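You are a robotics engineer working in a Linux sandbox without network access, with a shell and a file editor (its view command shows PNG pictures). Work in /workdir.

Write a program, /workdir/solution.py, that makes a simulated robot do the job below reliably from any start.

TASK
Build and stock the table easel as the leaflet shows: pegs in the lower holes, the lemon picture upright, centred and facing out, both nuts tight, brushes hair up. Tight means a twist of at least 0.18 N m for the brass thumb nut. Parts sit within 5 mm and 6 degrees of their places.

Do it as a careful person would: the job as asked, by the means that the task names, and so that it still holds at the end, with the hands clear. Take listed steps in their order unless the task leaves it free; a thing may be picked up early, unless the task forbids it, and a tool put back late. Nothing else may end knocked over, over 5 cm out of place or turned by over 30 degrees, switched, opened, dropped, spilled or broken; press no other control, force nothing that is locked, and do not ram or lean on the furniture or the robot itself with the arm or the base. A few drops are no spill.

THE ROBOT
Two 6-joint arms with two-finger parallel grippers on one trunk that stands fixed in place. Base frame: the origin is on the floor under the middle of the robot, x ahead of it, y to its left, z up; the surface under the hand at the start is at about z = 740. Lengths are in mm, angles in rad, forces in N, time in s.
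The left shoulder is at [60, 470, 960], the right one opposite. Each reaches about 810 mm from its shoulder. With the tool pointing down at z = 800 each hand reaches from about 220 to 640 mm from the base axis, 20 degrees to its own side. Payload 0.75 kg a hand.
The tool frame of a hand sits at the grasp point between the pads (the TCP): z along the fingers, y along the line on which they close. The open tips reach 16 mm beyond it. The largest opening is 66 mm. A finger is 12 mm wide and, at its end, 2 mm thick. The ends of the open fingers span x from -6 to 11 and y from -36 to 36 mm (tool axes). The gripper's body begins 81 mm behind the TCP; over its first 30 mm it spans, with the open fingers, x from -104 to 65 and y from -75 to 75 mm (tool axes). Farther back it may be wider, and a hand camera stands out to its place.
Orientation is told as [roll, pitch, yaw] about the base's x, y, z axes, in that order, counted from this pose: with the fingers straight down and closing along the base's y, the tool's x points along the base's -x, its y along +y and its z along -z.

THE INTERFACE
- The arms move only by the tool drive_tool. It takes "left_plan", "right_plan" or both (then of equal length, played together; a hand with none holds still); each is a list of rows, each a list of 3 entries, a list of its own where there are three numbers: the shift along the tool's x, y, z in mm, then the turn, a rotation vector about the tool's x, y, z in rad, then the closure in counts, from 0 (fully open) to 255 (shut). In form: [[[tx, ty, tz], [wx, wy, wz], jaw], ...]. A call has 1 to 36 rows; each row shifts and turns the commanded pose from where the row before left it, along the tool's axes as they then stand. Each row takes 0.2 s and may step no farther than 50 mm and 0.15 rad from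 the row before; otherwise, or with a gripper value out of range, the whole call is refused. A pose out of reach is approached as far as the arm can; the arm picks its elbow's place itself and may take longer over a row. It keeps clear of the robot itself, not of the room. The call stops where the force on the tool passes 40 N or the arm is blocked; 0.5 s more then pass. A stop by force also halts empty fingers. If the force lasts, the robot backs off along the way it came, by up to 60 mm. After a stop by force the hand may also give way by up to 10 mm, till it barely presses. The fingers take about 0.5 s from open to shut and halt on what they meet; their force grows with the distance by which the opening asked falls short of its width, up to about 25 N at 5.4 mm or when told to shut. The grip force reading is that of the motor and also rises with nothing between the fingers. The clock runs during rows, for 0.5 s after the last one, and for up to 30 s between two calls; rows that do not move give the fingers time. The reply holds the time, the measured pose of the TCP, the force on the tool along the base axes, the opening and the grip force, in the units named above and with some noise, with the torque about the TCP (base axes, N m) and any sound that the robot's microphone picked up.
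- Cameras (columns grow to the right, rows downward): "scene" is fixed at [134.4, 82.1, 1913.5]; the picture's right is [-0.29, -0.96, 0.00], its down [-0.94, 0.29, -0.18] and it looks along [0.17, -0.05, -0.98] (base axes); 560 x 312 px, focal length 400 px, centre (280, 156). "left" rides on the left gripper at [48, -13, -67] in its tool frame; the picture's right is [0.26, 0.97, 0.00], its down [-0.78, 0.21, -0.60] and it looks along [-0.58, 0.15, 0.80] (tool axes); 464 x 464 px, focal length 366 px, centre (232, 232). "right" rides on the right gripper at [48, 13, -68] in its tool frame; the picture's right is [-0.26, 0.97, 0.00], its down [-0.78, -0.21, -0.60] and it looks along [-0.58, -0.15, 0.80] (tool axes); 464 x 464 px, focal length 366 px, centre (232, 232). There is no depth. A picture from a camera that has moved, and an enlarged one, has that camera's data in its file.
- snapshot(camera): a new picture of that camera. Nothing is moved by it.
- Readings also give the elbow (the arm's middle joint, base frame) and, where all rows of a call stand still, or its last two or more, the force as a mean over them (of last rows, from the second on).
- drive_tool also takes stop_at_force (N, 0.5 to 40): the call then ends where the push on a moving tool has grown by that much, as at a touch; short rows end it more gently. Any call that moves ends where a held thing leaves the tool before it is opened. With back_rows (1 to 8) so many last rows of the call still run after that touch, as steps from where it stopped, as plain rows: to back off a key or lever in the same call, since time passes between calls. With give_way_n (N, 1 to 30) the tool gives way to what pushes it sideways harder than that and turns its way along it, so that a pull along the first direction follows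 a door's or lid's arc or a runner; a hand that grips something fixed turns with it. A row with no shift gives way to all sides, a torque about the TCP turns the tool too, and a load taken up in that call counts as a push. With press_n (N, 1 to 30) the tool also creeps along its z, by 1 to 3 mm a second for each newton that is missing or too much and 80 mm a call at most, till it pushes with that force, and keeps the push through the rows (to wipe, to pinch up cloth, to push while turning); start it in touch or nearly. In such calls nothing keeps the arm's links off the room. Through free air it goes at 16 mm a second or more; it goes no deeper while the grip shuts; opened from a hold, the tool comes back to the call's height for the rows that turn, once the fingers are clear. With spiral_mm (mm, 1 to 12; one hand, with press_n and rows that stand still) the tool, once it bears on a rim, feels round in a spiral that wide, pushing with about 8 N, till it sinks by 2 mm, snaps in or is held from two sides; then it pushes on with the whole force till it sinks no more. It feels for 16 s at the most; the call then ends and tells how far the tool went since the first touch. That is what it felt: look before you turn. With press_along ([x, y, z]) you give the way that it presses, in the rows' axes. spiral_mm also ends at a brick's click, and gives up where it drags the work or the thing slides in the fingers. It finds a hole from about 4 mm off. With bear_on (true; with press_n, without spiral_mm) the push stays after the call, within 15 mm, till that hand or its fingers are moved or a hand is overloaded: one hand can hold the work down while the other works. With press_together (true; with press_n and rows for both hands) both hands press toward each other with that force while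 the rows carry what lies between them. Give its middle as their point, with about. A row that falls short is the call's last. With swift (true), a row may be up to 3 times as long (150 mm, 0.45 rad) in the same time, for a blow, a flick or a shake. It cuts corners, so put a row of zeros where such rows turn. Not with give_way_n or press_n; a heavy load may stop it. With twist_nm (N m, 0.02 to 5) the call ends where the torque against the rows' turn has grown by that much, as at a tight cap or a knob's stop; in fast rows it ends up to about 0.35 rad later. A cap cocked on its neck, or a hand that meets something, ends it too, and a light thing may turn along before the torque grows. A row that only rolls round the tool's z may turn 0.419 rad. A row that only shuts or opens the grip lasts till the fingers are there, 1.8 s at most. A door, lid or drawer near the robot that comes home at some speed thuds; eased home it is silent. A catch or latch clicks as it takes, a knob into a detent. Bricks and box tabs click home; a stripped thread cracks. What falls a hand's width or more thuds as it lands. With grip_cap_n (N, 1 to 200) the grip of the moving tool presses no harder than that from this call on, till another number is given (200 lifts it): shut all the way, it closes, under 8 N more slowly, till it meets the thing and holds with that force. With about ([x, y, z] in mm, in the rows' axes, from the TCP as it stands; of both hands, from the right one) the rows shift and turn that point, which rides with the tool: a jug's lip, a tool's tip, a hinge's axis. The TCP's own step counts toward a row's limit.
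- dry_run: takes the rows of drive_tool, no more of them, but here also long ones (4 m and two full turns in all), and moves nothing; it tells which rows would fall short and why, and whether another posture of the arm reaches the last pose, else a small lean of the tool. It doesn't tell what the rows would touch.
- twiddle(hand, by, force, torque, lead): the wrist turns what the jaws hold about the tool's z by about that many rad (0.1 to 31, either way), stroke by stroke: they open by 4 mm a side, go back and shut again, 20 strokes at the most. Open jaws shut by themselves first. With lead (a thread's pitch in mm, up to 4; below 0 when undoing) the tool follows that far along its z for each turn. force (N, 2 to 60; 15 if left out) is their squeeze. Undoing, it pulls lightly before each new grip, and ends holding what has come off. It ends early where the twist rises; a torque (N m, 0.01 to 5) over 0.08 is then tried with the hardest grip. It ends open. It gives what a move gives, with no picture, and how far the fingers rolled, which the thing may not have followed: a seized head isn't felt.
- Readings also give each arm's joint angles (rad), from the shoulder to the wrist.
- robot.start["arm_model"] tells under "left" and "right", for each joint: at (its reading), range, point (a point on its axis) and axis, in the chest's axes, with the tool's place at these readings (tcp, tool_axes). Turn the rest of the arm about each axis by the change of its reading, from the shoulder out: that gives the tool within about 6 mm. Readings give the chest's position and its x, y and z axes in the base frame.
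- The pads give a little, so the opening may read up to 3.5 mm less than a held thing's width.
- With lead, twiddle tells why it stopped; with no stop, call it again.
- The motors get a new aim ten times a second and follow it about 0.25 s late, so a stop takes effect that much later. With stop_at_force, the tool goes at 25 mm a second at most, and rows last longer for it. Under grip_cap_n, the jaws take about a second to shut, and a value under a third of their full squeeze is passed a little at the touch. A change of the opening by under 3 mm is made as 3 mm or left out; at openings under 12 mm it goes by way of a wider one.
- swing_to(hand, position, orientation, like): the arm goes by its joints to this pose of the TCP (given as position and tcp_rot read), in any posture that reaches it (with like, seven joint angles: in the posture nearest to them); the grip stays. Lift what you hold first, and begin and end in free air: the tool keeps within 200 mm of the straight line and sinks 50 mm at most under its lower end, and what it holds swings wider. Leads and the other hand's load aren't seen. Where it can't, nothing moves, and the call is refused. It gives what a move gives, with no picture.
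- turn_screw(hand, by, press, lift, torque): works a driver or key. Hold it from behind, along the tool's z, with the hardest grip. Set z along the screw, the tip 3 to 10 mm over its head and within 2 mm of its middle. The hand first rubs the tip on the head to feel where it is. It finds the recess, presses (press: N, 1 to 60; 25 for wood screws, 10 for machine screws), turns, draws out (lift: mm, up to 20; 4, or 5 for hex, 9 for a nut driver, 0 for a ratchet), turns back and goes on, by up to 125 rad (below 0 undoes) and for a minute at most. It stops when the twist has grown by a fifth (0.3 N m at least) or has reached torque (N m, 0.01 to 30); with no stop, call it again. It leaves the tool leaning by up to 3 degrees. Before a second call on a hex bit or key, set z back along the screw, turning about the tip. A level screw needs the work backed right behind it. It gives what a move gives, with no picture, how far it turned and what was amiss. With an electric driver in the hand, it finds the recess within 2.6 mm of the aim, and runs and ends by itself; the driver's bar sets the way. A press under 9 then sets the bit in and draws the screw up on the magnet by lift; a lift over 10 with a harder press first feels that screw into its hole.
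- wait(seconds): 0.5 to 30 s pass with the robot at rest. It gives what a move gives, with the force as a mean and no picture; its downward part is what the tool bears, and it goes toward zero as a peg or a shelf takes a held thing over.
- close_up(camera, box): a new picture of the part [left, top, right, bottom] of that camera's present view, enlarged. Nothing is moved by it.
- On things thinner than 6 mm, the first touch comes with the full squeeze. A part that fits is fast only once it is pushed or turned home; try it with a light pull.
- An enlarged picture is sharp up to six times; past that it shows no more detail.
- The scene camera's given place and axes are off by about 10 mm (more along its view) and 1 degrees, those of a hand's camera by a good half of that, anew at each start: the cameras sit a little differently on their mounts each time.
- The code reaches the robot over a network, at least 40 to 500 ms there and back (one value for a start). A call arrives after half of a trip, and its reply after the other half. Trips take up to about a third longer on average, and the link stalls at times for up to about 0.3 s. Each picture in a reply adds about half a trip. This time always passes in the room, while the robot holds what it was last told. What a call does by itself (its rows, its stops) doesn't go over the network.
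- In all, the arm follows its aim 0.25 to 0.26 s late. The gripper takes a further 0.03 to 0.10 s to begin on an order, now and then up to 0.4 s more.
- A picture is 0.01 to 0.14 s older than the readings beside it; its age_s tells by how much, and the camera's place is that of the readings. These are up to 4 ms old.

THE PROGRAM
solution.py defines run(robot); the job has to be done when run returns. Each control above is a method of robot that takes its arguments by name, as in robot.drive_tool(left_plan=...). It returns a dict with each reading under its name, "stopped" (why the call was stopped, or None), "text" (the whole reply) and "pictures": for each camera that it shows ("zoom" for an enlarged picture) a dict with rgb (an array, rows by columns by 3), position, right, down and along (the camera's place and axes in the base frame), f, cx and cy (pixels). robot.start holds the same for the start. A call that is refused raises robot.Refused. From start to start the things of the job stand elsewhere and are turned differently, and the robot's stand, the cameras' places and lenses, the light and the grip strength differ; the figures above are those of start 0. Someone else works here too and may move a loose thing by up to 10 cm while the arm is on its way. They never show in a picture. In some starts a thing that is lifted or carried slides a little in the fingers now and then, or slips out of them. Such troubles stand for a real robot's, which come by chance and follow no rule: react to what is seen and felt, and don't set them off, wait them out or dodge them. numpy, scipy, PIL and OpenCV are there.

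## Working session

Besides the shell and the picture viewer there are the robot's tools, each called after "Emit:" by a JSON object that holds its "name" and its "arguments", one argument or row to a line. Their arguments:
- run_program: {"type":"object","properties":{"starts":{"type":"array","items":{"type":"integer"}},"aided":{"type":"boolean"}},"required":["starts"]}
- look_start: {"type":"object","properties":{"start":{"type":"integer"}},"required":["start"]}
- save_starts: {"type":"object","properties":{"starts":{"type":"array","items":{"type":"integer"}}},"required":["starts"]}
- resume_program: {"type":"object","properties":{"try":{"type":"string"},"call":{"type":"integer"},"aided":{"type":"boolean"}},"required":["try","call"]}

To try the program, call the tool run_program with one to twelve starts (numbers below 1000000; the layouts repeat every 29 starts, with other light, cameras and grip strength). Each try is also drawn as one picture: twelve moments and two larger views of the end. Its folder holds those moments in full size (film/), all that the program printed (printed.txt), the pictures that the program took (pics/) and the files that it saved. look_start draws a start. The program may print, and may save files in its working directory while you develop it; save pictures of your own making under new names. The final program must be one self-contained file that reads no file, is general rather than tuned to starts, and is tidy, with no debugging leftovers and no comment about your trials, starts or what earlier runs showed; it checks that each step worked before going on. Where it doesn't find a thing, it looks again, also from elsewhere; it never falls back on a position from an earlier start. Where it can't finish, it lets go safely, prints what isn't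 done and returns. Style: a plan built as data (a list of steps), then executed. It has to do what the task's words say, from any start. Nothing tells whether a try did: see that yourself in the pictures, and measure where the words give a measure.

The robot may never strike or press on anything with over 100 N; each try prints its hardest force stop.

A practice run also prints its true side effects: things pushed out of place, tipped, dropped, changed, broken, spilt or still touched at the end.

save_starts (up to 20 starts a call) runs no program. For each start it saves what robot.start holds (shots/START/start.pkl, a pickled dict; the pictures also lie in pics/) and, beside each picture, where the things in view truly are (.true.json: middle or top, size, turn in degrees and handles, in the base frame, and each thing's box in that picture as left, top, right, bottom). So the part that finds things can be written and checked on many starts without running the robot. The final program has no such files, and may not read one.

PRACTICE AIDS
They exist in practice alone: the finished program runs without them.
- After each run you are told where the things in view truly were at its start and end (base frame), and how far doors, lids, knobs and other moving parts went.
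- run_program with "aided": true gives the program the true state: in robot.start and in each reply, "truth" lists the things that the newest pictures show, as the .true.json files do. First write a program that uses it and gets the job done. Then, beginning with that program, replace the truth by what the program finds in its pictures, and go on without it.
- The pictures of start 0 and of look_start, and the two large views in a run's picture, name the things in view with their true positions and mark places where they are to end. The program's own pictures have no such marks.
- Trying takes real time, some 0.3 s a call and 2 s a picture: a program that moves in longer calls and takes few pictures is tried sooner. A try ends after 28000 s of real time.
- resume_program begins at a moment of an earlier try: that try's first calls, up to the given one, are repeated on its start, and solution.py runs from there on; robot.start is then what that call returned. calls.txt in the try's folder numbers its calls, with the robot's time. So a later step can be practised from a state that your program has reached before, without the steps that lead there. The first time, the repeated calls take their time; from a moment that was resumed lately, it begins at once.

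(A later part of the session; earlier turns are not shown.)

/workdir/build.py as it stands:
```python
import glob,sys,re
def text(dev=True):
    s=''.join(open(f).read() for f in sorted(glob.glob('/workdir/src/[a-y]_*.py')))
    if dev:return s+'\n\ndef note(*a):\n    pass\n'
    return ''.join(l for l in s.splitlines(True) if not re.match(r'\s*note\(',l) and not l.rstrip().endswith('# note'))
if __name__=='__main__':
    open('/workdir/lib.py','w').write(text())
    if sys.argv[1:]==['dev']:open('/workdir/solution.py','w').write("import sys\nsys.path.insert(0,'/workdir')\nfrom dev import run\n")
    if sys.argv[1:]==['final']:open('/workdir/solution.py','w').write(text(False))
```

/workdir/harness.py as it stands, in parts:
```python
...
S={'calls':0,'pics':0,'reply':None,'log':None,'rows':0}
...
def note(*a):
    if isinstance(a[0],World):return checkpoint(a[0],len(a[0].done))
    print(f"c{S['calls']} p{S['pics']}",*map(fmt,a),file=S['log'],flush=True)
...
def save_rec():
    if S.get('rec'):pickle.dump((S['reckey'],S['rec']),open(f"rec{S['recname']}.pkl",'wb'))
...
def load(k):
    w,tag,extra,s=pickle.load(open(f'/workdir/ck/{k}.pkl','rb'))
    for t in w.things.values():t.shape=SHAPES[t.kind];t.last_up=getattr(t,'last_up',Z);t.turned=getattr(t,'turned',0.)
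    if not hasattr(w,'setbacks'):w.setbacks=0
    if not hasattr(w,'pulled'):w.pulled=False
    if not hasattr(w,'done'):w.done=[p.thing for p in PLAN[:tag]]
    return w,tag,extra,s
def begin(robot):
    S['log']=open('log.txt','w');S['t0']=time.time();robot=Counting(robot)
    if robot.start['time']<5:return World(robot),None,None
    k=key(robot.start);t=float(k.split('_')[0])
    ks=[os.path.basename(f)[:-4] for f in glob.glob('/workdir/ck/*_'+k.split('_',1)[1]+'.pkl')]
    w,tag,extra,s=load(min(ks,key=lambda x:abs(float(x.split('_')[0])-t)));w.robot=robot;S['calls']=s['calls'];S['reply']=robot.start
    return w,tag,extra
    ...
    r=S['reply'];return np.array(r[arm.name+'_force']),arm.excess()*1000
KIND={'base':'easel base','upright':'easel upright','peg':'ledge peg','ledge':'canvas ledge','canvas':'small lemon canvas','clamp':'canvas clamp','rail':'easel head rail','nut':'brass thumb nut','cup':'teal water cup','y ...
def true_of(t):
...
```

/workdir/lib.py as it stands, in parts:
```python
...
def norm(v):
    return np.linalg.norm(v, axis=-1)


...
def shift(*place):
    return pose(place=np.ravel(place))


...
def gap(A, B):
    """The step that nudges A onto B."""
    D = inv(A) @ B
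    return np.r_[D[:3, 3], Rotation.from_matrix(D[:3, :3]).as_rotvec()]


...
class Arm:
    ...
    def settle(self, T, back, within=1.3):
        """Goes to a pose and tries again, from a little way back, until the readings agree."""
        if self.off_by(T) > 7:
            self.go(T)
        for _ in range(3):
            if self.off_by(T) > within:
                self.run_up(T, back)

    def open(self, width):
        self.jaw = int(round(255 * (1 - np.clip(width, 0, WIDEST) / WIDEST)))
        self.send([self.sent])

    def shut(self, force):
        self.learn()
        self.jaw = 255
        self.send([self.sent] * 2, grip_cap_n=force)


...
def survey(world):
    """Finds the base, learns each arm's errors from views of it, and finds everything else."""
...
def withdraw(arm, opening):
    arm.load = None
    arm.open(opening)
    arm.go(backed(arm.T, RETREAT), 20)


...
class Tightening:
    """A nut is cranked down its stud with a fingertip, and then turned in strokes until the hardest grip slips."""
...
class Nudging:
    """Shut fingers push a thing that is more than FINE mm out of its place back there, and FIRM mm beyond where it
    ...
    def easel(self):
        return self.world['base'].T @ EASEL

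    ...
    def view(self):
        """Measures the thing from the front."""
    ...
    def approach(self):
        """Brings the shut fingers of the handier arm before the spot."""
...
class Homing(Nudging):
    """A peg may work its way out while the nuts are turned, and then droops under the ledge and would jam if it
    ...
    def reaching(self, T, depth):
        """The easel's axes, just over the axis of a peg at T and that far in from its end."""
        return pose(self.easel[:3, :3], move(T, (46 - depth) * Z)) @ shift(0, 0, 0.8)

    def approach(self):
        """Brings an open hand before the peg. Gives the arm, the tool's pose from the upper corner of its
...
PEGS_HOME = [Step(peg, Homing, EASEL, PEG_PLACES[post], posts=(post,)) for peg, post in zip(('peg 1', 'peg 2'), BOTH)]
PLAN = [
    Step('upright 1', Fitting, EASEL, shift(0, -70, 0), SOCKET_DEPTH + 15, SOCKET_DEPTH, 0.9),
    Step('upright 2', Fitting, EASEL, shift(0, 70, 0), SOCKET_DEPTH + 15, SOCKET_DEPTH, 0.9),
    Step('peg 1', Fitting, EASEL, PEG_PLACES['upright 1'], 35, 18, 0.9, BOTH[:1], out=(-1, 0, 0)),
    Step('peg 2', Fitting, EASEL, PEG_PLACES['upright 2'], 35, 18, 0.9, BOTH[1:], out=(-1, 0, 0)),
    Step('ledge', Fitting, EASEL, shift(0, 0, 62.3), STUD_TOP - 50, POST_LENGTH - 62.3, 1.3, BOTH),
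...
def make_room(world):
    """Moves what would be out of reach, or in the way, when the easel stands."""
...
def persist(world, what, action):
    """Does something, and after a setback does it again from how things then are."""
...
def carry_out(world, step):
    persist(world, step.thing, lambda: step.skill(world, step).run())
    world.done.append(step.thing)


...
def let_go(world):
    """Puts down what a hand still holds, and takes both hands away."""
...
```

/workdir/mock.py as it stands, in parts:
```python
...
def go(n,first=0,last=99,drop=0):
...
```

```bash
cd /workdir; cat src/i_skills.py
```

```text
# ---------------------------------------------------------------- taking things and leaving them

GRIPS = {'peg': 20, 'cup': 10, 'yellow pot': 15, 'green pot': 15, 'red brush': 15, 'blue brush': 15}


def raised(T, height):
    return shift(0, 0, height) @ T


def travel_to(arm, tool):
    q = inverse(arm.side, tool)
    if slack(q) < -0.05:
        raise Trouble(f'the {arm.name} arm does not reach there')
    travel(arm, q)


def hold(arm, thing, grasp):
    """Lets a thing ride on the tool, centred and squared up by the fingers."""
    step, pad = gap(arm.T, thing.T @ grasp) * (1, 0, 1, 0, 1, 0), arm.T @ shift(PAD)
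    thing.put(nudge(arm.T, step) @ inv(grasp), [2, 1.5, 2, 0.03, 0.05, 0.03], arm.joints, pad)
    arm.load, thing.handled = thing, True
    thing.play = thing.covariance([4, 0.5, 4, 0.03, 0.1, 0.03], pad)


def see_load(arm):
    """Measures how a thing sits in the hand."""
    world, pictures, before = arm.world, [arm.world.picture(arm.camera)], arm.world.belief.state()
    for share in (0, 2, 3.5):
        arm.load.loosen(share)
        seen = world.track(pictures, arm.load)[0]
        note('held', seen, arm.load.quality, arm.width, gap(inv(arm.load.local), arm.grasp) * (1, 1, 1, 57, 57, 57))
        if seen is not False:
            return
        world.belief.restore(before)


def look_again(arm, thing):
    """Seeks a thing from where it shows best. One that is not on the table where it was counts as lost."""
    for share in (1, 2):
        if thing.found:
            thing.loosen(share)
            postures = viewpoints(arm, thing.middle, (240, 380), (0.2, 1.4 if thing.parent else 1.0), 3000)
            if take_best_view(arm, postures, thing, {arm.world['base']: thing.middle}) and scan(arm).get(thing):
                return True
    if thing.found and thing.parent is None:
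        thing.lose()
    return False


def withdraw(arm, opening):
    arm.load = None
    arm.open(opening)
    arm.go(backed(arm.T, RETREAT), 20)


def close_on(thing, carry):
    """Looks at a thing from nearer and nearer and shuts a hand on it; gives the grasp."""
    arm, world, pick, planned = carry.arm, carry.arm.world, carry.pick, thing.T
    grasp = inv(planned) @ pick.tool
    approach = forked(pick.lean) @ grasp
    note('take', thing.name, arm.name, carry.cost, 'lean', pick.lean, 'open', pick.opening, 'pad', move(grasp, PAD), 'along', grasp[:3, 2], carry.target.kind)
    arm.grasp = grasp  # note
    if not world.holder_of(thing):
        park(world.other(arm))
    for again in (False, True):
        arm.open(pick.opening)
        travel_to(arm, backed(thing.T @ approach, HOVER))
        seen = scan(arm).get(thing)
        note('hover', seen, thing.quality, thing.found and gap(planned, thing.T))
        if not (seen or again or look_again(arm, thing)) or np.abs(thing.T @ approach - planned @ approach).max() > 15:
            raise Trouble(f'the {thing.name} is not where it was')
        if seen:
            break
    arm.go(backed(thing.T @ approach, 25), 20)
    seen = world.look(arm.camera, [thing])
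    note('near', seen[thing], thing.quality, gap(planned, thing.T))
    if seen[thing] is False and thing.quality < 0.35 and not again:
        arm.go(backed(arm.T, HOVER - 25), 20)
        look_again(arm, thing)
        raise Trouble(f'the {thing.name} is not where it was')
    arm.settle(thing.T @ approach, -6 * arm.T[:3, 2])
    note('at', gap(arm.T, thing.T @ approach))
    if pick.lean:
        arm.go(thing.T @ tipped(pick.lean) @ grasp, 4)
        arm.shut(6)
    arm.shut(GRIPS.get(thing.kind, 200))
    note('shut', arm.width, carry.width, gap(arm.T, thing.T @ tipped(pick.lean) @ grasp))
    if not -5 < arm.width - carry.width < 2.5:
        withdraw(arm, pick.opening)
        raise Trouble(f'the {thing.name} was not grasped well')
    return grasp


def take(thing, carry):
    """Grasps a thing, from where it rests or from the other hand, and lifts it."""
    arm, world, lean = carry.arm, carry.arm.world, carry.pick.lean
    giver, lying, grasp = world.holder_of(thing), thing.parent is None, close_on(thing, carry)
    world.relocate(thing, thing.T @ tipped(lean))
    hold(arm, thing, grasp)
    if giver:
        withdraw(giver, giver.width + 20)
    elif lying:
        arm.go(shift(35 * (thing.T[:3, 2] if lean else Z)) @ arm.T, 10)
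    see_load(arm)


def pull(base, carry):
    """Slides the base over the table, and measures where it has got to."""
    arm, tool = carry.arm, carry.target.T @ close_on(base, carry)
    base.put(carry.target.T, flat_doubt(6, 0.04))
    arm.world.pulled = True
    try:
        arm.go(tool, 4, touching=True)
        note('pulled', gap(arm.T, tool), arm.wrench[0])
        arm.go(shift(tool[:3, 3] - arm.T[:3, 3]) @ tool, 2, touching=True)
    finally:
        withdraw(arm, carry.pick.opening)
    if not sum(bool(scan_from(arm, base.middle, (330, 480)).get(base)) for _ in range(3)):
        base.lose()
        sweep(arm.world, [base], base.last_seen)
    note('base at', gap(carry.target.T, base.T))


def set_down(arm, target):
    """Brings what a hand holds to a place on the table, or holds it out for the other hand."""
    world, thing, station = arm.world, arm.load, station_for(arm, target)
    park(world.other(arm))
    if target.kind == 'aloft':
        travel_to(arm, station.tool)
        see_load(arm)
        return
    spot = station.tool @ thing.local
    spot = raised(spot, TABLE_Z - thing.shape.bottom(spot))
    travel_to(arm, raised(station.tool, 30))
    scan(arm)
    arm.settle(raised(spot, 4) @ inv(thing.local), 6 * Z)
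    arm.go(raised(spot, -1.5) @ inv(thing.local), 2, touching=True)
    note('down', gap(thing.T, spot))
    spot[:2, 3] = thing.T[:2, 3]
    thing.put(spot, [2, 2, 0.2, 0.003, 0.003, 0.03])
    thing.play = None
    withdraw(arm, station.opening)
    seen = scan(arm)
    note('left', seen.get(thing), thing.quality, thing.found and gap(thing.T, spot))


# ---------------------------------------------------------------- fitting things in

@dataclass
class Step:
    """A thing, the skill that fits it, and its place in a frame on the base. It is free at clear mm out of its
    place, meets the base or the posts at entry mm, and may then be off sideways by the leeway. It is brought
    in leaning forward by the slant and then turned by the stroke, and may end up askew by lean degrees."""
    thing: str
    skill: type
    frame: np.ndarray
    place: np.ndarray
    clear: float = 0.0
    entry: float = 0.0
    leeway: float = 0.0
    posts: tuple = ()
    out: tuple = (0, 0, 1)
    slant: float = 0.0
    stroke: float = 0.0
    lean: float = 5.5

    def way(self, world):
        return (world['base'].T @ self.frame)[:3, :3] @ unit(self.out)

    def on_posts(self, world, lift):
        """Where the posts pass the thing when it is that far out: as they should stand, and as they do."""
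        height = min(self.place[2, 3] + lift * self.out[2], STUD_TOP)
        return (np.array([move(world['base'].T @ EASEL, (0, POSTS[name], height)) for name in self.posts]),
                np.array([move(world[name].T, height * Z) for name in self.posts]))

    def aim(self, world, lift=0.0, drawn=0.7):
        """The thing's pose on its way in. The posts have play, and a thing that slides on them draws them upright."""
        T = shift(lift * self.way(world)) @ world['base'].T @ self.frame @ self.place @ turn(Y, -self.slant)
        if not self.posts:
            return T
        ideal, actual = self.on_posts(world, lift)
        actual += (ideal - actual) * np.clip((self.entry - 20 - lift) / 30, 0, drawn)
        if len(self.posts) > 1:
            twist = swing(ideal[1] - ideal[0], actual[1] - actual[0])
        else:
            twist = swing((world['base'].T @ EASEL)[:3, 2], world[self.posts[0]].T[:3, 2])
        return shift(actual.mean(0)) @ twist @ shift(-ideal.mean(0)) @ T

    def lift(self, world):
        """How far the thing is out of its place, along its way in."""
        return (world[self.thing].T[:3, 3] - self.aim(world)[:3, 3]) @ self.way(world)

    def home(self, world):
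        return self.aim(world) @ turn(Y, self.slant)

    def mouths(self, world, lift):
        """The things that it goes into or onto, each with the point where it meets them."""
        if not self.posts:
            return {world['base']: self.aim(world, max(lift, self.entry))[:3, 3]}
        return dict(zip([world[name] for name in self.posts], self.on_posts(world, lift)[1]))

    def target(self, world):
        way = unit(self.aim(world, self.clear)[:3, 3] - self.aim(world)[:3, 3])
        return Target(self.aim(world), way, self.clear, stroke=self.stroke)

    def sits(self, world, within=4.5):
        """Whether the thing is in its place."""
        thing = world[self.thing]
        homes = self.aim(world, drawn=0) @ turn(Y, self.slant) @ symmetries(thing.shape, 180)
        lean = np.degrees(Rotation.from_matrix((inv(thing.T) @ homes)[:, :3, :3]).magnitude().min())
        note('astray', thing.name, (thing.T[:3, 3] - homes[0, :3, 3]) @ (world['base'].T @ self.frame)[:3, :3], lean)
        return norm(thing.T[:3, 3] - homes[0, :3, 3]) < within and lean < self.lean


def foresee(observer, q, thing, mouths):
    """How well a thing's place against some mouths would be known after a look from a posture."""
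    world, belief, joints = observer.world, observer.world.belief, observer.joints
    before = belief.state()
    joints.moved(q - joints.errors[0])
    for each in [thing, *mouths]:
        line = outline(world.lenses[observer.name], observer.camera.T, each.shape, each.T, world.backdrop([each]), 100)
        if line and len(line.slopes) > 25:
            information = line.slopes.T @ line.weights(np.ones(len(line.slopes))) @ line.slopes
            belief.P = belief.narrowed(relative(each, observer.camera), information)
    slopes = np.vstack([(adjoint(shift(-point)) @ (thing.slopes() - host.slopes()))[:3] for host, point in mouths.items()])
    variance = np.sum(slopes @ belief.P * slopes) / len(mouths)
    belief.restore(before)
    return np.sqrt(variance)


def take_best_view(observer, postures, thing, mouths, beside=()):
    """Takes a camera to that posture from which it sees most of a thing at some mouths and is not in the way."""
    obstacles = observer.world.obstacles(observer)
    if observer.width < 50 and arm_clearance(observer, observer.q[None], obstacles, WIDEST)[0] > 5:
        observer.open(WIDEST)
    postures = postures[:200][arm_clearance(observer, postures[:200], obstacles + list(beside)) > 20][:30]
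    doubts = [foresee(observer, q, thing, mouths) for q in postures]
    note('views', len(postures), np.sort(doubts)[:4])
    return reach_any(observer, postures[np.argsort(doubts)], 15)


class Fitting:
    """One hand brings a thing into its place while the other hand's camera watches."""

    def __init__(self, world, step):
        self.world, self.step, self.thing, self.arm = world, step, world[step.thing], fetch(world, step)
        self.observer, target = world.other(self.arm), step.target(world)
        station = station_for(self.arm, target)
        self.opening, self.spin = station.opening, inv(target.T) @ station.tool @ self.thing.local
        self.things = [self.thing, *step.mouths(self.world, 0)] + [self.world['base']] * bool(step.posts)

    def tool(self, lift):
        return self.step.aim(self.world, lift) @ self.spin @ inv(self.thing.local)

    @property
    def lift(self):
        return self.step.lift(self.world)

    def miss(self):
        """How far the thing is off its way in, sideways at the mouths and in its turn."""
        error = self.step.aim(self.world, self.lift) @ self.spin @ inv(self.thing.T)
        points = np.array(list(self.step.mouths(self.world, self.lift).values()))
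        tilt = norm(Rotation.from_matrix(error[:3, :3]).as_rotvec())
        return max(norm(move(error, points) - points).max(), tilt * 20)

    def room_needed(self):
        return [part for lift in np.linspace(0, self.step.clear, 5) for part in hand_at(self.arm, self.tool(lift), WIDEST)]

    def post_observer(self):
        mouths = self.step.mouths(self.world, self.lift)
        postures = viewpoints(self.observer, np.mean(list(mouths.values()), 0), (160, 400), (0.2, 1.6), 8000)
        if not take_best_view(self.observer, postures, self.thing, mouths, self.room_needed()):
            raise Trouble(f'the {self.thing.name} cannot be watched')

    def watch(self, wide=False):
        """Measures the thing and what it goes onto with both cameras. True if the observer saw the thing."""
        world, camera = self.world, self.observer.camera
        mouths = self.step.mouths(world, max(self.lift, 0)).values()
        pictures = [world.picture(camera)] if wide else []
        pictures += [world.picture(camera, point + box(*[(-28, 28)] * 3)) for point in mouths]
        seen = world.study(pictures + [world.picture(self.arm.camera)], self.things[::-1])
        note('watch lift %.1f miss %.2f' % (self.lift, self.miss()), self.report(), [each.quality for each in self.things], ''.join({True: '+', False: 'x', None: '-'}[s] for s in seen[self.thing]))
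        return any(seen[self.thing][:-1])

    def report(self):  # note
        return gap(self.step.aim(self.world, self.lift), self.thing.T @ inv(self.spin)) * (1, 1, 1, 57, 57, 57)  # note

    def watch_anew(self):
        for _ in range(3):
            self.post_observer()
            if self.watch(wide=True):
                return True
            self.thing.loosen()
        return False

    def align(self):
        """Brings the thing just short of the mouths."""
        for _ in range(4):
            self.arm.run_up(self.tool(self.step.entry + 2.5), 7 * self.step.way(self.world))
            if self.miss() < self.step.leeway:
                break
        note('  align', _ + 1, self.lift, self.miss())

    def push(self, lift, pace=4.0):
        self.arm.go(self.tool(lift), pace, touching=True)
        note('push', lift, self.lift, self.arm.excess() * 1000)
        for each in self.things:
            each.loosen(0.2 if each in (self.thing, self.world['base']) else 1)

    def bear_on(self):
        self.push(self.step.entry - 5.5, 2)

    def enter(self):
        """Tries the thing against the mouths until it goes in a little."""
        for attempt in range(6):
            self.align()
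            if (attempt % 3 == 2 or not self.watch()) and not self.watch_anew():
                break
            if self.miss() > self.step.leeway:
                self.align()
            self.bear_on()
            if self.lift < self.step.entry - 3:
                self.watch()
                if self.lift < self.step.entry - 2.5:
                    return True
        return False

    def sink(self):
        """Moves the thing along its way in, piece by piece. False if it gets stuck."""
        stalls, piece = 0, 14
        while self.lift > 1.2 and stalls < (3 if self.lift > 2.2 else 1):
            before = self.lift
            self.push(max(before - piece, -2))
            if not self.watch(wide=True):
                self.watch_anew()
            stalls, piece = (stalls + 1, 7) if self.lift > before - 1 else (0, 28)
        return self.lift < 3

    def begin(self):
        """Brings the thing before its place, unless it is on its way in already."""
        if self.miss() > 5 or self.lift > self.step.clear:
            park(self.observer)
            travel_to(self.arm, self.tool(self.step.clear))
            self.thing.loosen(0.3)
            self.world.look(self.arm.camera, self.things)
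        if not self.watch_anew():
            raise Trouble(f'the {self.thing.name} is not seen in the hand')

    def rest(self):
        thing, slant = self.thing, self.step.slant
        thing.put(thing.T @ turn(Y, slant), doubt(1, 0.015), self.world['base'])
        thing.play = thing.covariance([0.3, 0.3, 0.1, 0.008, 0.008 + slant / 3, 0.015], shift(move(thing.T, 18 * Z)))
        if self.step.posts:
            thing.play += thing.covariance([0, 0, 0, 0.006, 0.008, 0], self.world['base'].T @ EASEL @ shift(18 * Z))

    def leave(self):
        self.rest()
        withdraw(self.arm, self.opening)
        if not self.watch(wide=True) and not self.watch_anew():
            self.thing.lose()
            raise Trouble(f'the {self.thing.name} is not seen in its place')

    def check(self):
        if not self.step.sits(self.world, 4.5 + 2.5 * (self.thing.kind == 'canvas')):
            raise Trouble(f'the {self.thing.name} does not sit in its place')

    def run(self):
        self.begin()
        try:
            if not ((self.lift < self.step.entry - 3 or self.enter()) and self.sink()):
                raise Trouble(f'the {self.thing.name} does not go in')
        except Trouble:
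            self.arm.go(self.tool(self.step.clear), 6, touching=True)
            raise
        self.leave()
        self.check()
```

```bash
cd /workdir; cp dev.py dev_full.py; cat > dev.py <<'EOF'
from harness import *
def tr(t):
    c=[x for x in S.get('truth') or [] if t.found and x['name']==KIND[t.kind] and norm(np.array(x['centre'])-t.middle)<40]
    return [(x['centre'],x['yaw']) for x in c]
def claim(name):
    try:os.close(os.open('/workdir/slots/'+name,os.O_CREAT|os.O_EXCL));return True
    except FileExistsError:return False
def slot(group):
    return next(k for k in range(99) if claim(f'{group}{k}'))
def pull_out(w,step,by):
    h=Homing(w,step);h.view();note('PULL truth',tr(h.thing),'est',h.thing.middle)
    arm,hand,short=h.approach();h.watch(arm)
    T=h.reaching(h.thing.T,max(h.DEPTH-short,3))@hand
    try:
        arm.settle(T,-6*arm.T[:3,2]);arm.shut(20);note('PULL grip',arm.width,short,gap(arm.T,T))
        for k in range(5):
            got=(T[:3,3]-arm.T[:3,3])@h.easel[:3,0]
            note('PULL got',got,arm.wrench[0])
            if got>by-1.5:break
            arm.go(shift(-(min(by,got+7)+1+k/2)*h.easel[:3,0])@T,2.5,touching=True)
    finally:withdraw(arm,h.OPENING)
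watch0=Nudging.watch
def watch(s,arm,anew=False):
    r=watch0(s,arm,anew);note('     true',tr(s.thing),'est',s.thing.middle,'ledge',tr(s.world['ledge']),'base',tr(s.world['base']));return r
Nudging.watch=watch
watch1=Tightening.watch
def watch_(s,unsure=1.0):
    r=watch1(s,unsure);note('     true',tr(s.nut),'rail',tr(s.world['rail']),'t %.0f'%S['reply']['time']);return r
Tightening.watch=watch_
def do(w,step):
    note('STEP',step.thing,step.skill.__name__)
    carry_out(w,step)
    note('truth',tr(w[step.thing]),tr(w['base']));note(w)
def run(robot):
    S['limit']=2250
    w,tag,f=begin(robot)
    c=[x['centre'] for x in robot.start['truth'] if x['name'] in('easel base','small lemon canvas')]
    group='P' if claim('L'+'_'.join(str(int(round(v/15))) for p in sorted(c) for v in p[:2])) else 'N'
    k=slot(group)
    if k>5:group='N' if group=='P' else 'P';k=slot(group)
    note('GROUP',group,k);print('GROUP',group,k)
    try:
        try:
            survey(w)
            S['rec']=[];note(w)
            persist(w,'room',lambda:make_room(w));note(w)
            if group=='P':
                for step in PLAN[:5]:do(w,step)
                for n,by in enumerate([12,12,7,7,13,13,5,5]):
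                    step=PEGS_HOME[(n+k)%2]
                    persist(w,'pull',lambda:pull_out(w,step,by));note(w)
                    do(w,step)
            else:
                Tightening.CRANK,Tightening.PRESS=[(8,3.5),(8,2),(6.5,3.5),(9.5,3.5),(8,5.5),(9.5,2)][k%6]
                note('VARIANT',Tightening.CRANK,Tightening.PRESS)
                for n in (0,1,8,9,10,13,14):do(w,PLAN[n])
            note('FINISHED')
        except Trouble as e:
            note('GAVE UP',e);print('GAVE UP',e)
        let_go(w)
    except Exception as e:
        note(traceback.format_exc());print('CRASH',repr(e))
    save_rec();note('END wall %.0f cpu %.0f'%(time.time()-S['t0'],time.process_time()))
EOF
rm -rf slots; mkdir slots; grep -n "nut" src/b_shapes.py; python3 build.py dev; cat solution.py; python3 -c "import dev"; cat mock.py | head -60; python3 - <<'EOF'
import pickle,glob
f=sorted(glob.glob('/workdir/shots/*/start.pkl'))[0]
d=pickle.load(open(f,'rb'));print(d.keys())
EOF
```

```text
176:    'nut': turned(('brass', [(5, 13), (14.6, 13), (16, 12.3)], [(5, 3.3), (16, 3.3)]),
import sys
sys.path.insert(0,'/workdir')
from dev import run
"""kinematic mock: finds planning failures and python errors offline"""
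import os,sys;os.environ['NOOV']='1'
from harness import *
import harness,t_plan
C=dict(rows=0,calls=0,pics=0,width=20,acts=[])
def call(w,control,**k):
    C['calls']+=1;r={'stopped':None}
    for a in w.arms:
        if a.name+'_plan' in k:
            C['rows']+=len(k[a.name+'_plan']);q=a.q
            for _ in range(4):q=a.sent-a.lag(q)
            a.joints.moved(q);a.width=(C['width'] if 'grip_cap_n' in k else a.width if a.load or a.width==C['width'] else 0) if a.jaw==255 else WIDEST*(1-a.jaw/255)
            a.wrench=np.zeros((2,3))
    return r
def study(w,pictures,things):
    C['pics']+=len(pictures)
    f=C.get('f')
    if isinstance(f,Tightening):f.nut.local=f.nut.local@shift(0,0,max(.2,6.3-LEAD*f.nut.turned)-f.lift)
    return {t:[True]*len(pictures) for t in things if t.found}
World.picture=lambda *a:None
def scan(a):C['pics']+=1;return {t:True for t in a.world.things.values() if t.found}
def sweep(w,wanted,around):raise Trouble('unknown')
World.call=call;World.study=study;lib.scan=scan;lib.sweep=sweep
World.track=lambda w,p,t:[True]*len(p)
def meas(f,p,anew):f.suppose((13,4,0)[C['pushed']]);return True
Homing.measure=meas
ap1=Homing.approach
def aph(f):
    a,g,sh=ap1(f);C['acts'].append(f"{a.name[0]}{'du'[int(g[2,0]>0)]}{sh:.0f}/{slack(a.q):.2f}");C['width']=13;return a,g,sh
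Homing.approach=aph
sl0=Homing.slide
def sl(f,*a):sl0(f,*a);C['pushed']+=1
Homing.slide=sl
cr0=Tightening.crank
def cr(f,tool,n):C['acts'].append('crank%d'%np.degrees(np.arcsin(-tool[:3,2]@f.seat[:3,2])));cr0(f,tool,n);f.nut.turned=39
Tightening.crank=cr
take0=lib.take
def take(thing,carry):
    C['width']=carry.width-1;C['acts'].append(f"{carry.arm.name[0].upper()}{carry.cost:.0f}"+(f'/{carry.pick.lean}' if carry.pick.lean else '')+{'fitted':'','table':'>','aloft':'^'}[carry.target.kind]);T0=thing.T;take0(thing,carry)
    if C.get('drop') and thing.kind!='canvas' and thing.name not in C['dropped']:
        w=carry.arm.world;C['dropped'].add(thing.name);ts=[t for t in templates(thing) if t.lift==0 and np.ptp(t.corners[:,2])<(57 if thing.kind in KEPT_UPRIGHT else 30)];t=ts[RND.integers(len(ts))]
        for k in range(500):
            T=t.pose(np.r_[move(T0,thing.shape.middle)[:2]*(1-k/1000)+RND.normal(0,25+k/10,2),RND.uniform(-3.14,3.14)])
            sk=move(T,SKINS[thing.kind])[None]
            if clearance(sk,np.zeros(sk.shape[1]),w.placed([thing]),0)[0]>6:break
        carry.arm.load=None;thing.put(T,flat_doubt(1,.01));carry.arm.open(40);C['acts'].append('!%s!'%'xyzXYZ'[np.r_[-T[2,:3],T[2,:3]].argmax()]);raise Trouble('dropped')
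lib.take=take
def pr(s):
    if 'dropped' not in s:C['acts'].append('{'+s.split(': ')[-1]+'}')
lib.print=pr
for cls in (Tightening,Nudging):
    def run(f,r=cls.run):
        C['f']=f;C['width']=24.5;C['pushed']=0
        if isinstance(f,Tightening):C['acts'].append(f'{f.arm.name[0].upper()}{f.stroke}')
        elif isinstance(f,Centring):f.thing.local=f.thing.local@shift(0,5*(-1)**N,0)
        elif isinstance(f,Leaning):f.thing.local=f.thing.local@turn(Y,-.06)
        r(f);C['f']=None
    cls.run=run
ap0=Nudging.approach
def ap(f):
dict_keys(['stopped', 'text', 'time', 'left_position', 'left_tcp_rot', 'left_force', 'left_wrist_torque', 'left_grip_width', 'left_grip_force', 'left_joint angles', 'left_elbow', 'right_position', 'right_tcp_rot', 'right_force', 'right_wrist_torque', 'right_grip_width', 'right_grip_force', 'right_joint angles', 'right_elbow', 'chest position', 'chest axes', 'pictures', 'arm_model'])
```

```bash
cd /workdir; sed -i "s/for x in robot.start\['truth'\]/for x in robot.start.get('truth') or []/" dev.py; python3 -c "import dev"; rm -f hook.py; ls slots
```

```text
(no output)
```

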